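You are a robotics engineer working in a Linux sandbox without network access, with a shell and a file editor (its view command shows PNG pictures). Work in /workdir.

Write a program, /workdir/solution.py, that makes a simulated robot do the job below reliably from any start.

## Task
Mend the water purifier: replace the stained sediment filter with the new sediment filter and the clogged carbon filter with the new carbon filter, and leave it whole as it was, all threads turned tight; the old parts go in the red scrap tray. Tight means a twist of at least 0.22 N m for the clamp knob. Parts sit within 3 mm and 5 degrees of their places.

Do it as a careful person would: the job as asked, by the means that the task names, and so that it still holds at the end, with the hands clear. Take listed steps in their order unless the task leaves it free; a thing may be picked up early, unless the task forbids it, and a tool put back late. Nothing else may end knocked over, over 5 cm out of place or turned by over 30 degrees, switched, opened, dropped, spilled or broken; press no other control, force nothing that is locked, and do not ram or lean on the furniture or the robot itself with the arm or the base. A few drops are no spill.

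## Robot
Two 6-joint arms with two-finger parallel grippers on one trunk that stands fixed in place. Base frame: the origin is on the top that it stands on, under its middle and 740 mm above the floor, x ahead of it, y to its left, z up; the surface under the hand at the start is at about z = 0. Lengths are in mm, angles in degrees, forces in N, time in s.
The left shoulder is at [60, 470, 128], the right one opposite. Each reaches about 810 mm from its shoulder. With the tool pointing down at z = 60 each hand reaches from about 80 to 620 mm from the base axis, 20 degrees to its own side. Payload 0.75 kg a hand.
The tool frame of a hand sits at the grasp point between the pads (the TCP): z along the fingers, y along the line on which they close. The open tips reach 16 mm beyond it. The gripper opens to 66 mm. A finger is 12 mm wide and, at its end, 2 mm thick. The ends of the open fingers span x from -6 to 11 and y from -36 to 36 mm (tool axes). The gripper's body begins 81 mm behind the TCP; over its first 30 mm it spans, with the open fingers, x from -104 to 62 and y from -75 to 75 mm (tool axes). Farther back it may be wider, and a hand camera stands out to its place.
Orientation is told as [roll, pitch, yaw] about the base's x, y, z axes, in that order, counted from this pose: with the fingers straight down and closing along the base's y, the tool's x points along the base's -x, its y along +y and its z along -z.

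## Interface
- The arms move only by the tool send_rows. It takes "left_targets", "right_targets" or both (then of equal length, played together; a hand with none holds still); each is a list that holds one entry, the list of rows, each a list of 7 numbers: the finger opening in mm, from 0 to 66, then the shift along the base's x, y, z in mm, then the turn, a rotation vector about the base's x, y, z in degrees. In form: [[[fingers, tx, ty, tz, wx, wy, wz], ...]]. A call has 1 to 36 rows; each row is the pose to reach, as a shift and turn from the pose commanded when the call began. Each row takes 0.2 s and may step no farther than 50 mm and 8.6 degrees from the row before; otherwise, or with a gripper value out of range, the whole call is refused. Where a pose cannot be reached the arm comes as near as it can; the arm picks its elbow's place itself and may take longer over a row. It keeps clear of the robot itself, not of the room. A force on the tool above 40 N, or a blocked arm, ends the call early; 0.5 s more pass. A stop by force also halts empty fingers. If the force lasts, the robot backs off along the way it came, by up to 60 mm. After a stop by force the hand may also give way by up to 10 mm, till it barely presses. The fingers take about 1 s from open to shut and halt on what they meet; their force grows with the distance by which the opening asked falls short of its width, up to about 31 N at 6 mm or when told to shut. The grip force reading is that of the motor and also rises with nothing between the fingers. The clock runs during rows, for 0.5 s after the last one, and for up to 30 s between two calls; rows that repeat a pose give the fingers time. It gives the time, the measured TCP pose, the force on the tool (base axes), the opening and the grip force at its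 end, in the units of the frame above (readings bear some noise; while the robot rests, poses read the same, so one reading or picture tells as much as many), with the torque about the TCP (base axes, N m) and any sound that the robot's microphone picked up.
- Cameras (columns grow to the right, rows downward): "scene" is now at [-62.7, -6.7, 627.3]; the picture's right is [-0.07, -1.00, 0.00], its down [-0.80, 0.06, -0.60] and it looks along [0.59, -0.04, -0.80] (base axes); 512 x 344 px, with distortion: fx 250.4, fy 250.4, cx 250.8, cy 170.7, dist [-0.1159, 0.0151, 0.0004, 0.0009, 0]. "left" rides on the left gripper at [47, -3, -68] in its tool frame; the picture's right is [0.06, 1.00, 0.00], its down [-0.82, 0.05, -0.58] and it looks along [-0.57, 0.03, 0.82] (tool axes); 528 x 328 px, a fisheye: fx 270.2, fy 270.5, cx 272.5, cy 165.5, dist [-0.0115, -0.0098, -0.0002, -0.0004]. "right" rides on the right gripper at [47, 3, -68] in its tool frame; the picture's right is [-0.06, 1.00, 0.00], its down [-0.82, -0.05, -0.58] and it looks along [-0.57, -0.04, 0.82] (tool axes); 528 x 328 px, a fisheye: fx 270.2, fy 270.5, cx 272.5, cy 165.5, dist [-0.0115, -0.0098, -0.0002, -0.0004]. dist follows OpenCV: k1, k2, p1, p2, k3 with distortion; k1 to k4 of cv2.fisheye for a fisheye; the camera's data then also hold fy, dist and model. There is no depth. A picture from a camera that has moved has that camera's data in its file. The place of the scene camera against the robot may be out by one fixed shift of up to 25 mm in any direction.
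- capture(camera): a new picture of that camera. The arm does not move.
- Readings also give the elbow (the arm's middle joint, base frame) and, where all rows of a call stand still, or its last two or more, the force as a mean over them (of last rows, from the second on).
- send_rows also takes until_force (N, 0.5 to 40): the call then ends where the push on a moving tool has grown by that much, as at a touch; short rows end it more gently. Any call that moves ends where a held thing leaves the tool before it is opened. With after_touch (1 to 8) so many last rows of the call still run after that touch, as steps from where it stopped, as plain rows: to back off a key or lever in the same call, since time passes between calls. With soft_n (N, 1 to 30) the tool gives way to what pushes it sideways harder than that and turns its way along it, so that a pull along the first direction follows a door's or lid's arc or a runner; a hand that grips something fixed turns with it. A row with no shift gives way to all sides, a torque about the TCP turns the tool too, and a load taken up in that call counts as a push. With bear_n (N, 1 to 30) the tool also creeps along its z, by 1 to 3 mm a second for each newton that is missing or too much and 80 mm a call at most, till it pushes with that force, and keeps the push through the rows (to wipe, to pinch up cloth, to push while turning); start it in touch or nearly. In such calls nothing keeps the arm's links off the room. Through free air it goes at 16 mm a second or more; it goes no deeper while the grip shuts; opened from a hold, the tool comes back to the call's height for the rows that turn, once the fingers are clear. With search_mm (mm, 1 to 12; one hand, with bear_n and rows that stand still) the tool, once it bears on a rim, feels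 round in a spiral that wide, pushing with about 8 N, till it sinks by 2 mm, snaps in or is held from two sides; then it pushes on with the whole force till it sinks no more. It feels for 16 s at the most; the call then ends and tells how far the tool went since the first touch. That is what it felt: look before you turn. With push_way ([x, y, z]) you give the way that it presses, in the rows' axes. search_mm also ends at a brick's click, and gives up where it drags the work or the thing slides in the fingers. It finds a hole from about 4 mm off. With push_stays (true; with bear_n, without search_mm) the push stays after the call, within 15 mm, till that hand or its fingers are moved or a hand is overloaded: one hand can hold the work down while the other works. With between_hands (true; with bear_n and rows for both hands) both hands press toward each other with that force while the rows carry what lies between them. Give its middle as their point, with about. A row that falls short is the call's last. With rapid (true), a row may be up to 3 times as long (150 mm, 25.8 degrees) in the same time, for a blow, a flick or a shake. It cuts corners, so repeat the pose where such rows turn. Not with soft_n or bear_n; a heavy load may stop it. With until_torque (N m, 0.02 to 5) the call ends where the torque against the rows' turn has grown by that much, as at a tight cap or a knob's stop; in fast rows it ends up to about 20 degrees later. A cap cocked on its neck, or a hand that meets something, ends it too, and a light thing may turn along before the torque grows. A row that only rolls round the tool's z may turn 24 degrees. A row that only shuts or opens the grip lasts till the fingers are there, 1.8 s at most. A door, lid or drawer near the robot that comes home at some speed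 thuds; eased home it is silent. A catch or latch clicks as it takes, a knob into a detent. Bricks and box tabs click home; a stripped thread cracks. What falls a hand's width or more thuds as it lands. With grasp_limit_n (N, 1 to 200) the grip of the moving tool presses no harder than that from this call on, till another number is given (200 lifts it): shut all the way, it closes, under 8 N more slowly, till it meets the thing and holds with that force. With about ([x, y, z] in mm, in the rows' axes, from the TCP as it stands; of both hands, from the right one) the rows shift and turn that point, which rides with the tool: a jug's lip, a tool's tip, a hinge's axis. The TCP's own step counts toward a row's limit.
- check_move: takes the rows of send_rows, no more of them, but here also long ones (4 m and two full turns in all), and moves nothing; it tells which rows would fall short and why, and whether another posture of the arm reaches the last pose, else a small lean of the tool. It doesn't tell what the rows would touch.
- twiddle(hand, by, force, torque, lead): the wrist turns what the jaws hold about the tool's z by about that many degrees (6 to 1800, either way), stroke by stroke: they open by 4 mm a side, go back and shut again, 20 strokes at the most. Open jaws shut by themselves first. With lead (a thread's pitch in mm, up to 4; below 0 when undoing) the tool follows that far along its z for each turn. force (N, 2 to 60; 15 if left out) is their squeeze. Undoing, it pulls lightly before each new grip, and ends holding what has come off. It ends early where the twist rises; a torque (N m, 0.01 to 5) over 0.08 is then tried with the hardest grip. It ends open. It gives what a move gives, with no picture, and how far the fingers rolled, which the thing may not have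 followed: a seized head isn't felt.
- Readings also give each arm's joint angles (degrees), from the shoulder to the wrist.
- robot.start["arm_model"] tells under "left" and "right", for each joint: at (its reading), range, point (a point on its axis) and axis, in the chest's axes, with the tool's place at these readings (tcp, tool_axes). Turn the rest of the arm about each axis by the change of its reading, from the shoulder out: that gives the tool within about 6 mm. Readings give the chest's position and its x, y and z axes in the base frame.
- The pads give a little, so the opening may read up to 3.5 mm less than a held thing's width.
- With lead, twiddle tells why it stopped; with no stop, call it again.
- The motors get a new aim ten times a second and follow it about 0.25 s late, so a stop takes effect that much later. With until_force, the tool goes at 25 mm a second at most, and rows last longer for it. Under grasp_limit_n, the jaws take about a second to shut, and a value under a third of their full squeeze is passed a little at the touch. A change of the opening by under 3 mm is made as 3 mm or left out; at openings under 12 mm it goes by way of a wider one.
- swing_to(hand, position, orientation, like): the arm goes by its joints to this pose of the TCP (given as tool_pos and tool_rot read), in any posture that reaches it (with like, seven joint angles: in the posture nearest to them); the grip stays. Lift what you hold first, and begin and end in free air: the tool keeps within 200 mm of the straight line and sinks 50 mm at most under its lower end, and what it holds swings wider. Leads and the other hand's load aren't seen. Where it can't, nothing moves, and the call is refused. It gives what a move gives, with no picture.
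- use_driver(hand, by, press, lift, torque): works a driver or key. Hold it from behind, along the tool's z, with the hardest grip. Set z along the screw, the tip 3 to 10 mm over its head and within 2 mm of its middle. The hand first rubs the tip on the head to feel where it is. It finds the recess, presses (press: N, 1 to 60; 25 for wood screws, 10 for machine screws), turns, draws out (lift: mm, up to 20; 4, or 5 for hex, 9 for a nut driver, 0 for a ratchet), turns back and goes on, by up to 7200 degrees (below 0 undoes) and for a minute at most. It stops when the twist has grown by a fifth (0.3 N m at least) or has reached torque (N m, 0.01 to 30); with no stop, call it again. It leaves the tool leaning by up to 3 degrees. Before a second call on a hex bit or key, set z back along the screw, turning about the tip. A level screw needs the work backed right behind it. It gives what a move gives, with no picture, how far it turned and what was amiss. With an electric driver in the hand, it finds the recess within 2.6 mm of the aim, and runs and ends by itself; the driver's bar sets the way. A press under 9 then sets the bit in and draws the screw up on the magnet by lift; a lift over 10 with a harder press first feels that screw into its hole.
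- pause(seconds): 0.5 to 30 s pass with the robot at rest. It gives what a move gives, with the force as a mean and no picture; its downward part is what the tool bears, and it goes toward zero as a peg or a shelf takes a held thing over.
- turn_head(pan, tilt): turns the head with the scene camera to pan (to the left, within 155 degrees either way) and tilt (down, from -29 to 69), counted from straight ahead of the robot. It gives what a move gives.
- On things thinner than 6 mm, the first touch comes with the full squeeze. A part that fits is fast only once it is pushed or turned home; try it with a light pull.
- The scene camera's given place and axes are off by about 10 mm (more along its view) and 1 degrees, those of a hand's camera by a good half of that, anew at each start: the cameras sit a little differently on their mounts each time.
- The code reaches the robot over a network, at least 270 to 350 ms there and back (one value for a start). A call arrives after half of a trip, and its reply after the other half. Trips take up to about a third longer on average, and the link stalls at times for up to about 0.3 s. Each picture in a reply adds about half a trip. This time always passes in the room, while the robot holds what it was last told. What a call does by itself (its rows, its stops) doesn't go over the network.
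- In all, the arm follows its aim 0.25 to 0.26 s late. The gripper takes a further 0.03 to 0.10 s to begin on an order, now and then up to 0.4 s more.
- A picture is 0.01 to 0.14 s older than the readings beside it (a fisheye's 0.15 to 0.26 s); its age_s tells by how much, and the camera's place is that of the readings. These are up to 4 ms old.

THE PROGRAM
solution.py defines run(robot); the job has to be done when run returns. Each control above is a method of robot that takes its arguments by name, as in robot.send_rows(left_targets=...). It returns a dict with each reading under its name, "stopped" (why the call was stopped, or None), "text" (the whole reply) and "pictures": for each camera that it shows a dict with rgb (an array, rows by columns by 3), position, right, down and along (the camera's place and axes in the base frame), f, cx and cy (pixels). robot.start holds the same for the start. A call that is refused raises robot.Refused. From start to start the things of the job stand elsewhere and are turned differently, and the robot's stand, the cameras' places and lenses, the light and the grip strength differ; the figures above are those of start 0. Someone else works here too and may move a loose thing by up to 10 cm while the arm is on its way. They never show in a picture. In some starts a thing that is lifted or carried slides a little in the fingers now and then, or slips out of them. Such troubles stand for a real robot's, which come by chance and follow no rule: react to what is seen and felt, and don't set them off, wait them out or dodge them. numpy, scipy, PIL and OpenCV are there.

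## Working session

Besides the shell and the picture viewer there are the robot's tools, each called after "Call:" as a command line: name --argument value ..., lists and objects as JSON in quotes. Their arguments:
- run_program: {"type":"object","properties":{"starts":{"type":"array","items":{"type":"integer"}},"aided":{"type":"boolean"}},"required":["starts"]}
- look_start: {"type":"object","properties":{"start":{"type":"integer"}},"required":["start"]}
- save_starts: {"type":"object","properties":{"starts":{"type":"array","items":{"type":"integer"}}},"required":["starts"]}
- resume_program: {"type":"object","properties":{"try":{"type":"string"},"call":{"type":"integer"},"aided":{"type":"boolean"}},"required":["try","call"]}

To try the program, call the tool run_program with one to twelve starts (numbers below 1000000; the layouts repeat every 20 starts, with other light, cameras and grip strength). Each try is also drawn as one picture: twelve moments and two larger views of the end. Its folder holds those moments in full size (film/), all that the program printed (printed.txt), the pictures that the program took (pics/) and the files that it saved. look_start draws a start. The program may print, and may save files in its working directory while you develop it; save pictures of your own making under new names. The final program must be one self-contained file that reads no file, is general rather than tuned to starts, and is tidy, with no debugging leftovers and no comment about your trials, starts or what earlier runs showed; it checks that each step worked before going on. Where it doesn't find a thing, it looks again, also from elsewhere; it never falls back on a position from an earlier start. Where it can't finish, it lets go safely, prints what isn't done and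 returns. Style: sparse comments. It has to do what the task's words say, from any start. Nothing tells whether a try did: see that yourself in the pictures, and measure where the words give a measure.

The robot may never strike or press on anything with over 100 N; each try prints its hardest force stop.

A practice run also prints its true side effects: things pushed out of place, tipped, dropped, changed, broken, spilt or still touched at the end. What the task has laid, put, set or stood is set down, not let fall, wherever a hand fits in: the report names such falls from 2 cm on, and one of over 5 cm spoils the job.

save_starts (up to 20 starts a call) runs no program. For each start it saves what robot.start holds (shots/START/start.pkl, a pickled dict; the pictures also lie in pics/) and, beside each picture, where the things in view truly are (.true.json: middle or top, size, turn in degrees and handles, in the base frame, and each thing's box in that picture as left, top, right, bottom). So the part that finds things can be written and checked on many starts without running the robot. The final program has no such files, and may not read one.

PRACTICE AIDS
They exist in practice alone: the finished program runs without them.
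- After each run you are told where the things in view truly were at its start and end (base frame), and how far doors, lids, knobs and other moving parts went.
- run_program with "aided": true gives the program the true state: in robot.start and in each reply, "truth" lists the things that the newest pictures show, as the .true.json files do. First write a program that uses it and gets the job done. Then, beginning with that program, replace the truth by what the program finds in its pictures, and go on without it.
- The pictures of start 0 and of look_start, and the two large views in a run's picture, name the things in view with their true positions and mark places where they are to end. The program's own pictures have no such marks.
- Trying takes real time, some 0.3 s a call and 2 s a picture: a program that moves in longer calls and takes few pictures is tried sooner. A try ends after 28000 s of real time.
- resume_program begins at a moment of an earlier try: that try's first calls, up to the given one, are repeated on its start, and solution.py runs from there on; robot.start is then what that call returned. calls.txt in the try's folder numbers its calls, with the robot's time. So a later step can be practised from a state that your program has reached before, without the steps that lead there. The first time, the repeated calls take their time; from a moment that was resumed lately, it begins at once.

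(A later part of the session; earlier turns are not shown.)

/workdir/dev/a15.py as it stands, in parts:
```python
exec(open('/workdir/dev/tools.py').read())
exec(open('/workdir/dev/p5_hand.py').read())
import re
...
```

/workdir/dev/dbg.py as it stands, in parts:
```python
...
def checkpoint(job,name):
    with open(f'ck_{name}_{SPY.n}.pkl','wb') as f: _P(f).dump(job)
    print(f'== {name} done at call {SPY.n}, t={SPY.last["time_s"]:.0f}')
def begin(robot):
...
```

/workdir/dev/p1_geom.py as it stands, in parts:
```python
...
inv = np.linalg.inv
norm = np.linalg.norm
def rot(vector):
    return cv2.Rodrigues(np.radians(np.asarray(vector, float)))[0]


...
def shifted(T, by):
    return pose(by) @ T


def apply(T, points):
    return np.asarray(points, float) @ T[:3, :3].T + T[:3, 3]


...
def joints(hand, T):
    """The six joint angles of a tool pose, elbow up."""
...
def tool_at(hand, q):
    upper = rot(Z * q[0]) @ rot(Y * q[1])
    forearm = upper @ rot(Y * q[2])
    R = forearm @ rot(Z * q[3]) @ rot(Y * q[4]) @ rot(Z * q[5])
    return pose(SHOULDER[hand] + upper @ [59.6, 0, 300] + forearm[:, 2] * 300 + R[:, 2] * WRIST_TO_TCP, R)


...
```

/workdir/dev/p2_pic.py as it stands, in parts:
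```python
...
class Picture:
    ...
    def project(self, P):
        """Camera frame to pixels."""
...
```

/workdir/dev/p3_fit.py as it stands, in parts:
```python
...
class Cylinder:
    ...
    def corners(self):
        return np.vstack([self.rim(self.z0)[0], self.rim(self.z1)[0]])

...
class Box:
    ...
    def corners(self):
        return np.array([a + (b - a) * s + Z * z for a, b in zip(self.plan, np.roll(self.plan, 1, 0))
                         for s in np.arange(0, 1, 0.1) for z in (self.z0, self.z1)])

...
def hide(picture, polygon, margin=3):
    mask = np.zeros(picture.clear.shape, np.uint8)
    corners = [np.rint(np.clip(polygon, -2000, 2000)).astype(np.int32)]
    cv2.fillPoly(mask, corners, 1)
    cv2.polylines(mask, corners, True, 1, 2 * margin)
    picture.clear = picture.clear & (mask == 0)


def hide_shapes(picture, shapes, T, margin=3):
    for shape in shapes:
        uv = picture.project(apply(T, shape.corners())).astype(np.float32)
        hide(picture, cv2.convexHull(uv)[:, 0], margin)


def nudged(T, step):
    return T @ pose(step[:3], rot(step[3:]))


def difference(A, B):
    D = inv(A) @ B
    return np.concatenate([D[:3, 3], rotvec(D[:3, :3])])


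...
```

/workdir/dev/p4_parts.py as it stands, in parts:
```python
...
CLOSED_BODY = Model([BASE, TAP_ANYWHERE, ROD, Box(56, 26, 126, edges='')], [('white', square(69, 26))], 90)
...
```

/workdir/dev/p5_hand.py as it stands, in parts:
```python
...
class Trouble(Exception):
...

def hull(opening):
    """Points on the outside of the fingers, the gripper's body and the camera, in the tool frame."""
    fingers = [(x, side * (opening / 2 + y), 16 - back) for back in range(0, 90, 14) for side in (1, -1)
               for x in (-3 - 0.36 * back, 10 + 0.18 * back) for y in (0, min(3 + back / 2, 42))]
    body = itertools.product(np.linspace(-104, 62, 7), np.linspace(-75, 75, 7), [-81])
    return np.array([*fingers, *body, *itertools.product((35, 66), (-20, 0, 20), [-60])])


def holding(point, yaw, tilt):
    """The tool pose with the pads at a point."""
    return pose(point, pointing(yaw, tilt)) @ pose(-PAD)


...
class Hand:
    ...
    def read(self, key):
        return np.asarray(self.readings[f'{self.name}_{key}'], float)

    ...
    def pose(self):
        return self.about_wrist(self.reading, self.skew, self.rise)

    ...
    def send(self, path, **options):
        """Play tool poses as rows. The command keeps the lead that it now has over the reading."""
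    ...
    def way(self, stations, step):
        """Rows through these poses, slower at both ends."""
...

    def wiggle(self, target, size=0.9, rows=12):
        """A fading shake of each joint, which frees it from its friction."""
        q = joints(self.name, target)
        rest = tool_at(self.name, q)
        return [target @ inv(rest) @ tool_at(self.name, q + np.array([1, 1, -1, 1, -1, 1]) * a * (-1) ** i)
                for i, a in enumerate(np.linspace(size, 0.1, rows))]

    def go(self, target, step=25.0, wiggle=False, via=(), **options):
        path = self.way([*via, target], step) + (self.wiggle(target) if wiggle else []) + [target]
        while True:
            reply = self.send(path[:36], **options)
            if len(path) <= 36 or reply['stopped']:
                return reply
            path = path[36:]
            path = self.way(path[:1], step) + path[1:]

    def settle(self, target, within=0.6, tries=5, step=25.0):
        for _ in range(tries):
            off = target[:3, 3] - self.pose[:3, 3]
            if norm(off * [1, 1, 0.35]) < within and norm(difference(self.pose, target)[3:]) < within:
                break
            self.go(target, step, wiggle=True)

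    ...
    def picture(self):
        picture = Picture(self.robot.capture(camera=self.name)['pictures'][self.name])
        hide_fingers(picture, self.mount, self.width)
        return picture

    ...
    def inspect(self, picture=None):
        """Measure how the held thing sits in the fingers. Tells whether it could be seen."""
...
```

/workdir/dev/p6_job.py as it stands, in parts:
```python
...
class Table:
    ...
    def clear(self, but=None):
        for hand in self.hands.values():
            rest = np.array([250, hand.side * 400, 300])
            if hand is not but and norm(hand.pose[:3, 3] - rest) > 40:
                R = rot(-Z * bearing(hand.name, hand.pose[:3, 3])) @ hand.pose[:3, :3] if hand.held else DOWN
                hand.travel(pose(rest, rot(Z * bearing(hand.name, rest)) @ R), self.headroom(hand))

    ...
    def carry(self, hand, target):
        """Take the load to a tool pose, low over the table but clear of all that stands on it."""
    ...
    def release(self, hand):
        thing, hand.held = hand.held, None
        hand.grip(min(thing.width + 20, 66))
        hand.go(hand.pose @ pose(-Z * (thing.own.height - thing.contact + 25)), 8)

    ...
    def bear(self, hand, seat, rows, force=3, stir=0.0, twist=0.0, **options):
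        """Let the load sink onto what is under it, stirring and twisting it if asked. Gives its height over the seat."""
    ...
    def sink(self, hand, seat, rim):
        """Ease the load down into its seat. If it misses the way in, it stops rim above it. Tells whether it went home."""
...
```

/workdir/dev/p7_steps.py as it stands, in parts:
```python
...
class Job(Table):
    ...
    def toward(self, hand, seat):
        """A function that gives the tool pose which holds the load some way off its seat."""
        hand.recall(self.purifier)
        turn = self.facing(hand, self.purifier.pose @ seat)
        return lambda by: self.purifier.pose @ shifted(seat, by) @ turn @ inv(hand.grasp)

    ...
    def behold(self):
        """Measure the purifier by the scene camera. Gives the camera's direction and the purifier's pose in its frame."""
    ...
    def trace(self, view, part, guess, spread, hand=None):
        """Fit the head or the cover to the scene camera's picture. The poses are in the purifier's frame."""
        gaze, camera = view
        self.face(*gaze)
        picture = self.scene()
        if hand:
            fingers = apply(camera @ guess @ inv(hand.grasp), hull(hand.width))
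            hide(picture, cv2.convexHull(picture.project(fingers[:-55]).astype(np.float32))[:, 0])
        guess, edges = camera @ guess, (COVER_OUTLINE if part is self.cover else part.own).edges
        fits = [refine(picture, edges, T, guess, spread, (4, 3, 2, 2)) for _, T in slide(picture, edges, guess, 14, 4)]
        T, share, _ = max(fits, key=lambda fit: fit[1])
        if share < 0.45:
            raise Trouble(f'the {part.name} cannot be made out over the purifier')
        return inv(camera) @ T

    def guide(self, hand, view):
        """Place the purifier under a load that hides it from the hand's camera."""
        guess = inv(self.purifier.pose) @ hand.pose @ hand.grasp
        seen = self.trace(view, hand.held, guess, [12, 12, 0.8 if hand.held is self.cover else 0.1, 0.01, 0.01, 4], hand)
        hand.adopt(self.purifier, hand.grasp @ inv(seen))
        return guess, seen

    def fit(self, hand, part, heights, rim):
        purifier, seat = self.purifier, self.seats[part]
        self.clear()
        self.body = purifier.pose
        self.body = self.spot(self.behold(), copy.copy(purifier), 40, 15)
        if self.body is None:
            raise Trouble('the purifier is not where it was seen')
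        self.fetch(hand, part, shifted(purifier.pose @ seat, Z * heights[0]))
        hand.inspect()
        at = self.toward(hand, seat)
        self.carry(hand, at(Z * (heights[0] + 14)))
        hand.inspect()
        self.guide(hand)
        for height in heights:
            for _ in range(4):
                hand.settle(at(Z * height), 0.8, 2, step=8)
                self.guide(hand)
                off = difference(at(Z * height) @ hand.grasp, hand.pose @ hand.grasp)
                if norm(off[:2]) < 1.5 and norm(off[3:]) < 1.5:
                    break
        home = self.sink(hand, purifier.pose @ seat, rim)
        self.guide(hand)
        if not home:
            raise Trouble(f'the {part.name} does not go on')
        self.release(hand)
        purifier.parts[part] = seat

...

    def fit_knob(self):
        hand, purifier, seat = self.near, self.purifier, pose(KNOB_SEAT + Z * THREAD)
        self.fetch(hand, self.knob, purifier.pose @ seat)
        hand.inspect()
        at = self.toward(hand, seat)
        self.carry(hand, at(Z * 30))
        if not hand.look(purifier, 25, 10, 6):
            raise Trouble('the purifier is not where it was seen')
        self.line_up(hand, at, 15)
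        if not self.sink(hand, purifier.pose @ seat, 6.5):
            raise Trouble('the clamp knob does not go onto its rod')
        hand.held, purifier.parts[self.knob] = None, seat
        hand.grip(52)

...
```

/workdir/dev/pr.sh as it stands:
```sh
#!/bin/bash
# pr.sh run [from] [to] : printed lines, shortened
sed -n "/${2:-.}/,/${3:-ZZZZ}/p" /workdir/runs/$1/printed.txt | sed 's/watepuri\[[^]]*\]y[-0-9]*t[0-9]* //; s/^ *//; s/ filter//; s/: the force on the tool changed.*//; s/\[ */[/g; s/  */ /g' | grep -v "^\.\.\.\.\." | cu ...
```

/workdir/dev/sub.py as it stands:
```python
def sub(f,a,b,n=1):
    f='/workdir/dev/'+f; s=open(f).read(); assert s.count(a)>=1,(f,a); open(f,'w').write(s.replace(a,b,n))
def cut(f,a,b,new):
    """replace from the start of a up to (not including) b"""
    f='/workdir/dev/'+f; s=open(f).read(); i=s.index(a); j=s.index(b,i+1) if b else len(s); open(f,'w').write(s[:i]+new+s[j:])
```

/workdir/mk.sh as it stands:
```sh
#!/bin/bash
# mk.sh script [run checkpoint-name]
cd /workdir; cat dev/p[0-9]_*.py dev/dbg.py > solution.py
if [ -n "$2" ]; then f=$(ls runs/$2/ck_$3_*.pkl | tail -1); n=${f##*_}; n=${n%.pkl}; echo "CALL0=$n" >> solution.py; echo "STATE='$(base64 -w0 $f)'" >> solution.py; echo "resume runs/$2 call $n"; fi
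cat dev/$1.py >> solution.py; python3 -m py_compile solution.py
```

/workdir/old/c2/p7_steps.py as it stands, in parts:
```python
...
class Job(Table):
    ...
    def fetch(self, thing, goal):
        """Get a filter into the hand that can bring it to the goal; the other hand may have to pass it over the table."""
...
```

```bash
cd /workdir; cat > /tmp/ed1.py <<'EOF'
exec(open('/workdir/dev/sub.py').read())
cut('p5_hand.py','def hull(opening):','def holding(','''def jaws(opening):
    return np.array([(x, side * (opening / 2 + y), 16 - back) for back in range(0, 90, 14) for side in (1, -1)
                     for x in (-3 - 0.36 * back, 10 + 0.18 * back) for y in (0, min(3 + back / 2, 42))])


def hull(opening):
    """Points on the outside of the fingers, the gripper's body and the camera, in the tool frame."""
    body = itertools.product(np.linspace(-104, 62, 7), np.linspace(-75, 75, 7), [-81])
    return np.array([*jaws(opening), *body, *itertools.product((35, 66), (-20, 0, 20), [-60])])


''')
cut('p5_hand.py','    def wiggle(self','        while True:','''    def shaken(self, path, sizes):
        """The path with each joint shaken a little, which frees it from its friction."""
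        shakes = np.outer(sizes * (-1) ** np.arange(len(path)), [1, 1, -1, 1, -1, 1])
        angles = [joints(self.name, T) for T in path]
        return [T @ inv(tool_at(self.name, q)) @ tool_at(self.name, q + shake) for T, q, shake in zip(path, angles, shakes)]

    def go(self, target, step=25.0, shake=False, via=(), **options):
        path = self.way([*via, target], step) + (self.shaken([target] * 12, np.linspace(0.9, 0.1, 12)) if shake else []) + [target]
''')
sub('p5_hand.py','wiggle=True','shake=True')
sub('p7_steps.py','''            fingers = apply(camera @ guess @ inv(hand.grasp), hull(hand.width))
            hide(picture, cv2.convexHull(picture.project(fingers[:-55]).astype(np.float32))[:, 0])
''','''            hide_hull(picture, apply(camera @ guess @ inv(hand.grasp), jaws(hand.width)))
''')
cut('p3_fit.py','def hide_shapes(','def nudged','''def hide_hull(picture, points):
    hide(picture, cv2.convexHull(picture.project(points).astype(np.float32))[:, 0])


def hide_shapes(picture, shapes, T):
    for shape in shapes:
        hide_hull(picture, apply(T, shape.corners()))


''')
cut('p7_steps.py','    def fit(self, hand, part','    def fit_knob','''    def work_in(self, hand, at, rim):
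        """Lower the load past the rim of its seat, circling and twisting a little so that it finds the way in."""
        heights = np.interp(range(36), [0, 11], [(hand.pose - at(Z * 0))[2, 3], rim - 10])
        sizes = np.sin(np.interp(range(36), [6, 35], [0, np.pi]))
        path = [at(Z * height + rot(Z * 40 * i) @ X * 4.5 * size) @ hand.grasp @ pose(R=rot(Z * 3 * size * np.sin(1.1 * i))) @ inv(hand.grasp)
                for i, (height, size) in enumerate(zip(heights, sizes))]
        hand.send(hand.shaken(path, np.interp(range(36), [29, 34], [0.7, 0])))

    def fit(self, hand, part, heights, rim):
        """Bring the head or the cover down onto the purifier, guided by the scene camera."""
        purifier, seat = self.purifier, self.seats[part]
        view = self.behold()
        self.fetch(hand, part, shifted(purifier.pose @ seat, Z * 52))
        hand.inspect()
        at = self.toward(hand, seat)
        self.carry(hand, at(Z * 68))
        for _ in range(4):
            hand.inspect()
            self.guide(hand, view)
            for height in heights:
                for _ in range(3):
                    hand.settle(at(Z * height), 0.8, 2, step=8)
                    self.guide(hand, view)
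                    off = difference(at(Z * height) @ hand.grasp, hand.pose @ hand.grasp)
                    if norm(off[:2]) < 1.8 and norm(off[3:]) < 1.5:
                        break
            self.work_in(hand, at, rim)
            if self.sink(hand, purifier.pose @ seat, rim) if part is self.head else self.bear(hand, purifier.pose @ seat, 5) < 2.8:
                self.release(hand)
                self.clear()
                off = difference(seat, self.trace(view, part, seat, [8, 8, 4, 3, 3, 4]))
                print('off', off)
                if (np.abs(off) > [3, 3, 3, 2.5, 2.5, 4]).any():
                    raise Trouble(f'the {part.name} sits askew')
                purifier.parts[part] = seat
                return
            hand.go(at(Z * 60), 7)
        raise Trouble(f'the {part.name} does not go on')

    def fit_head(self):
        self.fit(self.near, self.head, [52], 40)
        self.purifier.own, self.purifier.parts = CLOSED_BODY, {self.head: self.purifier.parts[self.head]}

    def fit_cover(self):
        self.fit(self.far, self.cover, [52, 20], 7)

''')
EOF
python3 /tmp/ed1.py; grep -n "hide_shapes\|wiggle" dev/p*_*.py; ./mk.sh f1
```

```text
dev/p3_fit.py:131:def hide_shapes(picture, shapes, T):
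dev/p5_hand.py:209:            hide_shapes(picture, self.held.own.shapes, self.mount @ self.grasp)
```

Call:
run_program --starts '[37,30,20,21,22,23,24,25]' --aided true

```text
start 37: the program ran to its end; ended at 1053 s after 389 calls; force stops 0; side effects: none; picture: runs/036_start37/film.png
truly, at the start (base frame, mm): water purifier middle [301.0, -95.0, 83.0], turned -90.0 degrees; new sediment filter middle [331.0, 284.0, 54.0], turned -81.0 degrees; new carbon filter middle [342.0, 213.0, 54.0], turned -81.0 degrees; membrane filter middle [339.0, -105.0, 76.0], turned -90.0 degrees; mineral filter middle [340.0, -29.0, 76.0], turned -90.0 degrees; purifier cover middle [301.0, -67.0, 164.0], turned -90.0 degrees; stained sediment filter middle [264.0, -29.0, 76.0], turned -90.0 degrees; clogged carbon filter middle [263.0, -105.0, 76.0], turned -90.0 degrees; scrap top [348.0, -320.0, 4.0], turned -97.0 degrees; red scrap tray middle [348.0, -320.0, 15.0], turned -97.0 degrees; purple spares tray middle [337.0, 248.0, 7.0], turned -81.0 degrees; purifier leaflet middle [554.0, -107.0, 133.0], turned -90.0 degrees
truly, at the end (base frame, mm): water purifier middle [301.0, -94.0, 83.0], turned -90.0 degrees; new sediment filter middle [264.0, -28.0, 76.0], turned -92.0 degrees; new carbon filter middle [263.0, -104.0, 76.0], turned -106.0 degrees; filter head middle [301.0, -66.0, 135.0], turned -91.0 degrees; purifier cover middle [301.0, -67.0, 164.0], turned -91.0 degrees; stained sediment filter middle [381.0, -293.0, 54.0], turned 157.0 degrees; clogged carbon filter middle [331.0, -344.0, 54.0], turned -153.0 degrees; scrap top [348.0, -320.0, 4.0], turned -97.0 degrees; red scrap tray middle [348.0, -320.0, 15.0], turned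 -97.0 degrees; purple spares tray middle [337.0, 248.0, 7.0], turned -81.0 degrees; blue shorts middle [461.0, 478.0, 34.0], its own corners (two of the hem, then the upper outer ends) [[471.0, 524.0, 1.0], [342.0, 515.0, 1.0], [343.0, 410.0, 6.0], [491.0, 385.0, 2.0]], the middle of its top edge [385.0, 458.0, 1.0], 18% lying open
.................................................................................................................................................................................................................................................................................................................................................................................................................................................................................................................................................................................................................................................................................................................................................................................................................................................................................................................................................................................................................................................................................................................................................................................................................................................................................................................................................................................................................................................................................................................................................................................................................................................................................................................................................................................................................................................................................................................................................................................................................................................................................................................................................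..................................................................................................................................................................................................................................................................................................................................................................................................................................................

start 30: the program ran to its end; ended at 1089 s after 380 calls; force stops 0; side effects: none; picture: runs/036_start30/film.png
truly, at the start (base frame, mm): water purifier middle [203.0, -22.0, 83.0], turned -168.0 degrees; new sediment filter middle [314.0, 288.0, 54.0], turned -88.0 degrees; new carbon filter middle [317.0, 216.0, 54.0], turned -88.0 degrees; membrane filter middle [200.0, -61.0, 76.0], turned -168.0 degrees; mineral filter middle [275.0, -45.0, 76.0], turned -168.0 degrees; purifier cover middle [229.0, -16.0, 164.0], turned -168.0 degrees; clogged carbon filter middle [184.0, 13.0, 76.0], turned -168.0 degrees; scrap top [373.0, -307.0, 4.0], turned -86.0 degrees; purifier leaflet middle [539.0, 31.0, 133.0], turned -96.0 degrees; purple spares tray middle [315.0, 252.0, 7.0], turned -88.0 degrees; red scrap tray middle [373.0, -307.0, 15.0], turned -86.0 degrees
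truly, at the end (base frame, mm): water purifier middle [203.0, -21.0, 83.0], turned -168.0 degrees; new sediment filter middle [259.0, 29.0, 76.0], turned -150.0 degrees; new carbon filter middle [184.0, 13.0, 76.0], turned -121.0 degrees; membrane filter middle [200.0, -60.0, 76.0], turned -168.0 degrees; mineral filter middle [274.0, -45.0, 76.0], turned -168.0 degrees; purifier cover middle [229.0, -17.0, 164.0], turned -168.0 degrees; stained sediment filter middle [398.0, -271.0, 54.0], turned 169.0 degrees; clogged carbon filter middle [350.0, -325.0, 54.0], turned 109.0 degrees; scrap top [373.0, -307.0, 4.0], turned -86.0 degrees; red scrap tray middle [373.0, -307.0, 15.0], turned -86.0 degrees; purple spares tray middle [315.0, 252.0, 7.0], turned -88.0 degrees; blue shorts middle [461.0, 478.0, 34.0], its own corners (two of the hem, then the upper outer ends) [[471.0, 524.0, 1.0], [342.0, 515.0, 1.0], [343.0, 410.0, 6.0], [491.0, 385.0, 2.0]], the middle of its top edge [385.0, 458.0, 1.0], 18% lying open
....................................................................................................................................................................................................................................................................................................................................................................................................................................................................................................................................................................................................................................................................................................................................................................................................................................................................................................................................................................................................................................................................................................................................................................................................................................................................................................................................................................................................................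...............................................................................................................................................................................................................................................................................................................................................................................................................................................................................................................................................................................................................................................................................................................................................................................................................................................................................................................................................................................................................................................................................................................................................................................

start 20: the program ran to its end; ended at 653 s after 232 calls; force stops 0; side effects: none; picture: runs/036_start20/film.png
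truly, at the start (base frame, mm): water purifier middle [245.0, -114.0, 83.0], turned -132.0 degrees; new sediment filter middle [299.0, 289.0, 54.0], turned -87.0 degrees; new carbon filter middle [302.0, 217.0, 54.0], turned -87.0 degrees; purifier cover middle [264.0, -94.0, 164.0], turned -132.0 degrees; stained sediment filter middle [261.0, -40.0, 76.0], turned -132.0 degrees; clogged carbon filter middle [210.0, -96.0, 76.0], turned -132.0 degrees; scrap top [302.0, -334.0, 4.0], turned -90.0 degrees; red scrap tray middle [302.0, -334.0, 15.0], turned -90.0 degrees; purple spares tray middle [300.0, 253.0, 7.0], turned -87.0 degrees; purifier leaflet middle [549.0, -86.0, 133.0], turned -90.0 degrees
truly, at the end (base frame, mm): water purifier middle [245.0, -114.0, 83.0], turned -132.0 degrees; new sediment filter middle [261.0, -39.0, 76.0], turned -128.0 degrees; new carbon filter middle [317.0, 121.0, 50.0], turned -107.0 degrees; membrane filter middle [267.0, -147.0, 76.0], turned -132.0 degrees; mineral filter middle [318.0, -91.0, 76.0], turned -132.0 degrees; filter head middle [130.0, 84.0, 17.0], turned -55.0 degrees; purifier cover middle [14.0, 232.0, 39.0], turned 176.0 degrees; clamp knob middle [18.0, -228.0, 11.0], turned -151.0 degrees; stained sediment filter middle [335.0, -311.0, 54.0], turned 179.0 degrees; clogged carbon filter middle [290.0, -364.0, 54.0], turned 165.0 degrees; scrap top [302.0, -334.0, 4.0], turned -90.0 degrees; purple spares tray middle [300.0, 253.0, 7.0], turned -87.0 degrees; purifier leaflet middle [549.0, -86.0, 133.0], turned -90.0 degrees; red scrap tray middle [302.0, -334.0, 15.0], turned -90.0 degrees; blue shorts middle [461.0, 478.0, 34.0], its own corners (two of the hem, then the upper outer ends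) [[471.0, 524.0, 1.0], [342.0, 515.0, 1.0], [343.0, 410.0, 6.0], [491.0, 385.0, 2.0]], the middle of its top edge [385.0, 458.0, 1.0], 18% lying open
.........................................................................................................................................................................................................................................................................................................................................................................................................................................................................................................................................................................................................................................................................................................................................................................................................................................................................................................................................................................................................................................................................................................................................................................................................................................................................................................................................................................................................................................................................................................................................................................................................................................................................................................................................................................................................................................................................................................................................................................................................................................................................................................................................................................................................................................................................................................................................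..........................................................................................................................................................................................................................................................

start 21: the program ran to its end; ended at 1089 s after 392 calls; force stops 0; side effects: none; picture: runs/036_start21/film.png
truly, at the start (base frame, mm): water purifier middle [259.0, -27.0, 83.0], turned -49.0 degrees; new sediment filter middle [346.0, 339.0, 54.0], turned -90.0 degrees; new carbon filter middle [346.0, 267.0, 54.0], turned -90.0 degrees; membrane filter middle [295.0, -10.0, 76.0], turned -49.0 degrees; mineral filter middle [245.0, 48.0, 76.0], turned -49.0 degrees; purifier cover middle [241.0, -6.0, 164.0], turned -49.0 degrees; stained sediment filter middle [188.0, -2.0, 76.0], turned -49.0 degrees; clogged carbon filter middle [238.0, -59.0, 76.0], turned -49.0 degrees; scrap top [324.0, -295.0, 4.0], turned -111.0 degrees; red scrap tray middle [324.0, -295.0, 15.0], turned -111.0 degrees; purifier leaflet middle [545.0, -5.0, 133.0], turned -89.0 degrees; purple spares tray middle [346.0, 303.0, 7.0], turned -90.0 degrees
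truly, at the end (base frame, mm): water purifier middle [259.0, -27.0, 83.0], turned -49.0 degrees; new sediment filter middle [188.0, -1.0, 76.0], turned -52.0 degrees; new carbon filter middle [237.0, -59.0, 76.0], turned -113.0 degrees; membrane filter middle [295.0, -10.0, 76.0], turned -49.0 degrees; purifier cover middle [241.0, -6.0, 164.0], turned -50.0 degrees; stained sediment filter middle [368.0, -283.0, 54.0], turned -21.0 degrees; clogged carbon filter middle [293.0, -314.0, 54.0], turned -56.0 degrees; scrap top [324.0, -295.0, 4.0], turned -111.0 degrees; red scrap tray middle [324.0, -295.0, 15.0], turned -111.0 degrees; purple spares tray middle [346.0, 303.0, 7.0], turned -90.0 degrees; blue shorts middle [461.0, 528.0, 34.0], its own corners (two of the hem, then the upper outer ends) [[471.0, 574.0, 1.0], [342.0, 565.0, 1.0], [343.0, 460.0, 6.0], [491.0, 435.0, 2.0]], the middle of its top edge [385.0, 508.0, 1.0], 18% lying open
.........................................................................................................................................................................................................................................................................................................................................................................................................................................................................................................................................................................................................................................................................................................................................................................................................................................................................................................................................................................................................................................................................................................................................................................................................................................................................................................................................................................................................................................................................................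..........................................................................................................................................................................................................................................................................................................................................................................................................................................................................................................................................................................................................................................................................................................................................................................................................................................................................................................................................................................................................................................................................................................

start 22: the program ran to its end; ended at 816 s after 311 calls; force stops 0; side effects: none; picture: runs/036_start22/film.png
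truly, at the start (base frame, mm): water purifier middle [251.0, -89.0, 83.0], turned -39.0 degrees; new sediment filter middle [286.0, 212.0, 54.0], turned 13.0 degrees; new carbon filter middle [350.0, 154.0, 54.0], turned -57.0 degrees; membrane filter middle [283.0, -66.0, 76.0], turned -39.0 degrees; mineral filter middle [224.0, -18.0, 76.0], turned -39.0 degrees; purifier cover middle [229.0, -72.0, 164.0], turned -39.0 degrees; stained sediment filter middle [176.0, -77.0, 76.0], turned -39.0 degrees; scrap top [284.0, -423.0, 4.0], turned -52.0 degrees; blue shorts middle [461.0, 428.0, 34.0], its own corners (two of the hem, then the upper outer ends) [[471.0, 474.0, 1.0], [342.0, 465.0, 1.0], [343.0, 360.0, 6.0], [491.0, 335.0, 2.0]], the middle of its top edge [385.0, 408.0, 1.0], 18% lying open; red scrap tray middle [284.0, -423.0, 15.0], turned -52.0 degrees; purifier leaflet middle [562.0, -103.0, 133.0], turned -88.0 degrees; purple spares tray middle [330.0, 185.0, 7.0], turned -57.0 degrees
truly, at the end (base frame, mm): water purifier middle [251.0, -89.0, 83.0], turned -39.0 degrees; new sediment filter middle [176.0, -77.0, 76.0], turned -108.0 degrees; new carbon filter middle [235.0, -125.0, 76.0], turned -134.0 degrees; membrane filter middle [283.0, -66.0, 76.0], turned -39.0 degrees; mineral filter middle [224.0, -18.0, 76.0], turned -39.0 degrees; filter head middle [229.0, -72.0, 136.0], turned -40.0 degrees; purifier cover middle [15.0, 233.0, 39.0], turned -93.0 degrees; clamp knob middle [3.0, -231.0, 11.0], turned -62.0 degrees; stained sediment filter middle [322.0, -439.0, 54.0], turned -36.0 degrees; clogged carbon filter middle [247.0, -423.0, 54.0], turned -73.0 degrees; scrap top [284.0, -423.0, 4.0], turned -52.0 degrees; red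 scrap tray middle [284.0, -423.0, 15.0], turned -52.0 degrees; blue shorts middle [461.0, 428.0, 34.0], its own corners (two of the hem, then the upper outer ends) [[471.0, 474.0, 1.0], [342.0, 465.0, 1.0], [343.0, 360.0, 6.0], [491.0, 335.0, 2.0]], the middle of its top edge [385.0, 408.0, 1.0], 18% lying open; purple spares tray middle [329.0, 186.0, 7.0], turned -58.0 degrees
.................................................................................................................................................................................................................................................................................................................................................................................................................................................................................................................................................................................................................................................................................................................................................................................................................................................................................................................................................................................................................................................................................................................................................................................................................................................................................................................................................................................................................................................................................................................................................................................................................................................................................................................................................................................................................................................................................................................................................................................................................................................................................................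..................................................................................................................................................................................................................................................................................................................................................................................................................................................................................................

start 23: the program ran to its end; ended at 69 s after 30 calls; force stops 0; side effects: none; picture: runs/036_start23/film.png
truly, at the start (base frame, mm): water purifier middle [336.0, 4.0, 83.0], turned -137.0 degrees; new sediment filter middle [381.0, 331.0, 54.0], turned -111.0 degrees; new carbon filter middle [374.0, 255.0, 54.0], turned -89.0 degrees; membrane filter middle [354.0, -31.0, 76.0], turned -137.0 degrees; purifier cover middle [356.0, 23.0, 164.0], turned -137.0 degrees; stained sediment filter middle [358.0, 76.0, 76.0], turned -137.0 degrees; clogged carbon filter middle [302.0, 24.0, 76.0], turned -137.0 degrees; scrap top [364.0, -238.0, 4.0], turned -112.0 degrees; red scrap tray middle [364.0, -238.0, 15.0], turned -112.0 degrees; purple spares tray middle [373.0, 291.0, 7.0], turned -89.0 degrees; purifier leaflet middle [600.0, 92.0, 133.0], turned -94.0 degrees
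truly, at the end (base frame, mm): water purifier middle [336.0, 4.0, 83.0], turned -137.0 degrees; new sediment filter middle [381.0, 331.0, 54.0], turned -111.0 degrees; new carbon filter middle [374.0, 255.0, 54.0], turned -89.0 degrees; membrane filter middle [354.0, -31.0, 76.0], turned -137.0 degrees; mineral filter middle [410.0, 21.0, 76.0], turned -137.0 degrees; purifier cover middle [356.0, 22.0, 164.0], turned -137.0 degrees; stained sediment filter middle [358.0, 76.0, 76.0], turned -137.0 degrees; clogged carbon filter middle [302.0, 24.0, 76.0], turned -137.0 degrees; scrap top [364.0, -238.0, 4.0], turned -112.0 degrees; purifier leaflet middle [600.0, 92.0, 133.0], turned -94.0 degrees; purple spares tray middle [373.0, 291.0, 7.0], turned -89.0 degrees; red scrap tray middle [364.0, -238.0, 15.0], turned -112.0 degrees; blue shorts middle [511.0, 528.0, 34.0], its own corners (two of the hem, then the upper outer ends) [[521.0, 574.0, 1.0], [392.0, 565.0, 1.0], [393.0, 460.0, 6.0], [541.0, 435.0, 2.0]], the middle of its top edge [435.0, 508.0, 1.0], 18% lying open
...................................................................................................................................................................................................................................................................................................................................................................................................................................................................................................................................................................................................................................................................................................................................................................................................................................................................................................................................................................................................................................................................................................................................................................................................................................................................................................................................................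................................................................................................................................................................................................................................................................................................................................................................................................................................................................................................................................................................................................................................................................................................................................................................................................................................................................................................................................................................................................................................................................................................................................................................................................................................................

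start 24: the program ran to its end; ended at 295 s after 115 calls; force stops 0; side effects: none; picture: runs/036_start24/film.png
truly, at the start (base frame, mm): water purifier middle [289.0, 56.0, 83.0], turned -82.0 degrees; new sediment filter middle [285.0, 332.0, 54.0], turned -94.0 degrees; new carbon filter middle [281.0, 261.0, 54.0], turned -94.0 degrees; membrane filter middle [328.0, 52.0, 76.0], turned -82.0 degrees; mineral filter middle [318.0, 127.0, 76.0], turned -82.0 degrees; filter head middle [285.0, 84.0, 135.0], turned -82.0 degrees; purifier cover middle [285.0, 84.0, 164.0], turned -82.0 degrees; stained sediment filter middle [242.0, 116.0, 76.0], turned -82.0 degrees; clogged carbon filter middle [253.0, 41.0, 76.0], turned -82.0 degrees; scrap top [226.0, -266.0, 4.0], turned -82.0 degrees; purple spares tray middle [283.0, 296.0, 7.0], turned -94.0 degrees; red scrap tray middle [226.0, -266.0, 15.0], turned -82.0 degrees; purifier leaflet middle [504.0, -56.0, 133.0], turned -89.0 degrees; blue shorts middle [411.0, 528.0, 34.0], its own corners (two of the hem, then the upper outer ends) [[421.0, 574.0, 1.0], [292.0, 565.0, 1.0], [293.0, 461.0, 6.0], [441.0, 435.0, 2.0]], the middle of its top edge [335.0, 508.0, 1.0], 18% lying open
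truly, at the end (base frame, mm): water purifier middle [289.0, 56.0, 83.0], turned -82.0 degrees; new sediment filter middle [285.0, 332.0, 54.0], turned -94.0 degrees; new carbon filter middle [281.0, 261.0, 54.0], turned -94.0 degrees; filter head middle [285.0, 84.0, 136.0], turned -82.0 degrees; purifier cover middle [20.0, -198.0, 39.0], turned -91.0 degrees; clamp knob middle [31.0, 234.0, 11.0], turned -165.0 degrees; stained sediment filter middle [242.0, 116.0, 76.0], turned -82.0 degrees; clogged carbon filter middle [253.0, 41.0, 76.0], turned -82.0 degrees; scrap top [226.0, -266.0, 4.0], turned -82.0 degrees; red scrap tray middle [226.0, -266.0, 15.0], turned -82.0 degrees; purple spares tray middle [283.0, 296.0, 7.0], turned -94.0 degrees; purifier leaflet middle [504.0, -56.0, 133.0], turned -89.0 degrees
...........................................................................................................................................................................................................................................................................................................................................................................................................................................................................................................................................................................................................................................................................................................................................................................................................................................................................................................................................................................................................................................................................................................................................................................................................................................................................................................................................................................................................................................................................................................................................................................................................................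........................................................................................................................................................................................................................................................................................................................................................................................................................................................................................................................................................................................................................................................................................................................................................................................................................................................................................................................................................................

start 25: the program ran to its end; ended at 1715 s after 605 calls; force stops 0; side effects: none; picture: runs/036_start25/film.png
truly, at the start (base frame, mm): water purifier middle [365.0, 1.0, 83.0], turned -130.0 degrees; new sediment filter middle [360.0, 324.0, 54.0], turned -86.0 degrees; new carbon filter middle [365.0, 252.0, 54.0], turned -86.0 degrees; membrane filter middle [388.0, -32.0, 76.0], turned -130.0 degrees; purifier cover middle [383.0, 22.0, 164.0], turned -130.0 degrees; stained sediment filter middle [378.0, 75.0, 76.0], turned -130.0 degrees; clogged carbon filter middle [329.0, 17.0, 76.0], turned -130.0 degrees; scrap top [407.0, -240.0, 4.0], turned -77.0 degrees; purple spares tray middle [363.0, 288.0, 7.0], turned -86.0 degrees; red scrap tray middle [407.0, -240.0, 15.0], turned -77.0 degrees; purifier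 leaflet middle [616.0, 24.0, 133.0], turned -88.0 degrees
truly, at the end (base frame, mm): water purifier middle [365.0, 1.0, 83.0], turned -130.0 degrees; new sediment filter middle [379.0, 75.0, 76.0], turned -133.0 degrees; new carbon filter middle [330.0, 17.0, 76.0], turned -155.0 degrees; membrane filter middle [388.0, -32.0, 76.0], turned -129.0 degrees; filter head middle [383.0, 21.0, 135.0], turned -129.0 degrees; purifier cover middle [383.0, 21.0, 164.0], turned -129.0 degrees; clamp knob middle [383.0, 22.0, 162.0], turned -85.0 degrees; stained sediment filter middle [430.0, -204.0, 54.0], turned -168.0 degrees; clogged carbon filter middle [384.0, -275.0, 54.0], turned -150.0 degrees; scrap top [407.0, -240.0, 4.0], turned -77.0 degrees; purple spares tray middle [363.0, 288.0, 7.0], turned -86.0 degrees; red scrap tray middle [407.0, -240.0, 15.0], turned -77.0 degrees; blue shorts middle [511.0, 528.0, 34.0], its own corners (two of the hem, then the upper outer ends) [[521.0, 574.0, 1.0], [392.0, 565.0, 1.0], [393.0, 461.0, 6.0], [541.0, 435.0, 2.0]], the middle of its top edge [435.0, 508.0, 1.0], 18% lying open
...............................................................................................................................................................................................................................................................................................................................................................................................................................................................................................................................................................................................................................................................................................................................................................................................................................................................................................................................................................................................................................................................................................................................................................................................................................................................................................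....................................................................................................................................................................................................................................................................................................................................................................................................................................................................................................................................................................................................................................................................................................................................................................................................................................................................................................................................................................................................................................................................................................................................................................................................................................................................................................
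```

```bash
cd /workdir; for s in 20 22 23 24; do echo "--- $s"; W=230 dev/pr.sh 036_start$s | grep -B7 -A6 -m1 TROUBLE; done; for s in 37 30 21 25; do echo "--- $s"; dev/pr.sh 036_start$s | grep -E "TROUBLE|^off|SLIP|ALL DONE|==" | tr '\n' ';' | sed 's/ done at call//g; s/== //g; s/, t=[0-9]*//g'; echo; done
```

```text
--- 20
look #221 l new carbon ok q0.79 c0.78 0.4s [302.6 226.9] y2.9 d [-0.5 -0.2] skew [2.6 1.5] rise -1.5 newcarb[302, 217, 54]y-87t0
look #225 l new carbon ok q0.75 c0.75 0.9s [304.4 225.7] y2.9 d [1.8 -1.3] skew [2.7 1.2] rise -1.5 newcarb[302, 217, 54]y-87t0
close_in #225 t638 left [302.8 227.1 94.8] z [9.1 -7.8 -56. ] q6 2.8 F [-0.1 0.5 -1.8] Tz -0.04 w 63.8
seize #226 t641 left [302.9 226.9 95. ] z [9.1 -7.8 -56. ] q6 2.8 F [-0.2 1. -1.1] Tz -0.02 w 42.8
lift #227 t643 left [301.4 228. 112.2] z [8.4 -7.1 -56.2] q6 2.8 F [0.2 -0.4 -6.1] Tz -0.08 w 42.8
STOP 228 stopped in row 8 (left hand): the held thing left the tool; the commanded pose is now the measured one
SLIP 228 new carbon at [334. 73.2 32.3] t=648 stopped in row 8 (left hand): of 9
TROUBLE fit the new carbon the new carbon filter slipped out of the fingers
== trouble8 done at call 228, t=648
newsedi[261, -39, 76]y-128t0 newcarb[317, 121, 50]y-107t0 membfilt[267, -147, 76]y-132t0 minefilt[318, -91, 76]y-132t0 filthead[130, 84, 17]y-55t0 puricove[14, 232, 39]y176t0 clamknob[18, -228, 11]y-151t0 staisedi[335, -311, 54]y1
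--- 22
guide #295 q0.00 guess [-0.7 0.7 52.1] seen [-0.8 -0.1 52.1] y0.2 lean [0. -0.2] true [-0.4 0.1] 50.5 y0 t1
18 3 0.0 0.0 {} [1. -0.4 27.5]
bear 27.5 #297 t790 right [246. -78.8 181.8] z [0.5 1. -57.3] q6 -2.4 F [1.5 2.9 3. ] Tz -0.08 w 38.6
20 5 2.5 0 {} [0.5 0. 1.2]
bear 1.2 #298 t795 right [245.9 -78.5 155.5] z [0.6 1.5 -57.3] q6 -3.1 F [1.4 3.4 8.6] Tz 0.00 w 38.6
release #300 t798 right [244.3 -82.1 177.8] z [-0.2 -0.1 -57.3] q6 -3.1 F [-0.7 -2.5 -5.1] Tz 0.06 w 59.4
off [3.2 1.1 -2.4 0.7 -0.7 -0.5]
TROUBLE put the head back the filter head sits askew
== trouble9 done at call 303, t=804
spot #307 purifier FAIL q0.34 c0.27 3.6s [245.1 -78.4 0. ] y-42 puricove[15, 233, 39]y-93t0
TROUBLE put the head back the purifier is not where it was seen
== trouble9 done at call 307, t=809
newsedi[176, -77, 76]y-108t0 newcarb[235, -125, 76]y-134t0 membfilt[283, -66, 76]y-39t0 minefilt[224, -18, 76]y-39t0 filthead[229, -72, 136]y-40t0 puricove[15, 233, 39]y-93t0 clamknob[3, -231, 11]y-62t0 staisedi[322, -439, 54]y-36
--- 23
look #18 r purifier ok q0.88 c0.91 7.5s [364.8 18. ] y41.2 d [0.5 2.2] skew [-2.9 -0. ] rise -0.1 puricove[356, 23, 164]y-137t0
look #21 r purifier ok q0.87 c0.97 1.6s [364.9 18.5] y41.1 d [0. 0.5] skew [-3. -0.1] rise -0.3 puricove[356, 23, 164]y-137t0
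look #24 r purifier ok q0.74 c0.83 0.5s [365.2 19.3] y41.0 d [0.3 0.8] skew [-2.9 -0.2] rise -0.5 puricove[356, 23, 164]y-137t0
close_in #24 t59 right [363.9 17.9 206.6] z [10.9 16.2 -53.9] q6 2.7 F [-3.5 -5.6 -3.3] Tz -0.02 w 54.0
seize #25 t61 right [364.6 18.6 207.6] z [11.1 16.6 -53.7] q6 2.6 F [2.5 5.6 1.9] Tz -0.09 w 32.8
STOP 26 stopped in row 10 (right hand): the held thing left the tool; the commanded pose is now the measured one
SLIP 26 cover at [365.7 18.4 179.1] t=64 stopped in row 10 (right hand) of 13
TROUBLE take the cover off the cover slipped out of the fingers
== trouble1 done at call 26, t=64
newsedi[381, 331, 54]y-111t0 newcarb[374, 255, 54]y-89t0 membfilt[354, -31, 76]y-137t0 minefilt[410, 21, 76]y-137t0 puricove[356, 22, 164]y-137t0 staisedi[358, 76, 76]y-137t0 clogcarb[302, 24, 76]y-137t0 purileaf[600, 92, 133]y-94
--- 24
bear 2.5 #99 t263 left [20. 228.4 15.7] z [-0.3 -1.6 -57.3] q6 3.6 F [1.1 0.3 4.2] Tz -0.06 w 32.4
release #101 t267 left [21.9 235.9 44.9] z [0.1 -0. -57.3] q6 3.3 F [0.4 0.1 -4. ] Tz 0.04 w 53.5
look #102 l clamp knob ok q0.67 c1.00 0.3s [21.1 229.1] y165.0 d [1.4 2.4] skew [-3.2 -0.4] rise -4.5 clamknob[31, 234, 11]y-165t0
== s2 done at call 102, t=267
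SCENE 2 105 filthead[285, 84, 136]y-82t0 puricove[20, -198, 39]y-91t0
look #107 l purifier ok q0.80 c0.92 1.9s [274.3 76.4] y8.6 d [-5.3 1.8] skew [-3.7 0.3] rise -1.6 filthead[285, 84, 136]y-82t0 clamknob[31, 234, 11]y-165t0
choose left head cost 70 spin 81 lean 24 1.0s
TROUBLE take the head off the left hand has no way to take the filter head
== trouble3 done at call 107, t=279
look #111 l purifier ok q0.80 c0.94 3.0s [274.6 81. ] y8.6 d [0.3 4.7] skew [-3.3 1. ] rise -1.1 filthead[285, 84, 136]y-82t0 clamknob[31, 234, 11]y-165t0
choose left head cost 69 spin -25 lean 24 1.4s
TROUBLE take the head off the left hand has no way to take the filter head
== trouble3 done at call 111, t=287
newsedi[285, 332, 54]y-94t0 newcarb[281, 261, 54]y-94t0 filthead[285, 84, 136]y-82t0 puricove[20, -198, 39]y-91t0 clamknob[31, 234, 11]y-165t0 staisedi[242, 116, 76]y-82t0 clogcarb[253, 41, 76]y-82t0 redscra[226, -266, 15]y-82t0 p
--- 37
s0 13;s1 39;s2 110;s3 132;s4 137;s5 159;s6 185;s7 208;s8 252;off [1.1 0.2 -0.6 0.2 -0.8 -0.1];s9 281;s10 300;s11 358;off [1. -0.4 0.5 0.4 -0.7 -0.2];s12 388;ALL DONE;
--- 30
s0 13;s1 36;s2 105;s3 126;s4 131;s5 155;s6 178;s7 201;s8 227;off [1.2 -0.2 -1.2 -0.5 -0.5 0. ];s9 256;s10 275;s11 338;TROUBLE put the cover back the cover is not where it was seen;trouble12 346;off [-0.6 -0.2 1. 0.1 -0.3 -0.1];s12 379;ALL DONE;
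--- 21
s0 13;s1 35;s2 113;s3 137;s4 142;s5 163;s6 187;s7 212;s8 237;off [2. -1.3 -2.8 -0.8 -0.9 -0.6];s9 272;s10 294;s11 358;off [0.2 0.2 0.9 -0.5 -0.9 -0.5];s12 391;ALL DONE;
--- 25
s0 13;s1 39;TROUBLE unscrew the clamp knob the fingers do not close on the clamp knob;trouble2 179;s2 248;s3 274;s4 279;s5 324;s6 345;s7 372;s8 420;off [2.6 1.8 -1.7 0.9 -0.8 -0.4];s9 465;s10 489;s11 573;off [0.2 -1.1 1.1 0.2 -0.1 0.2];s12 604;ALL DONE;
```

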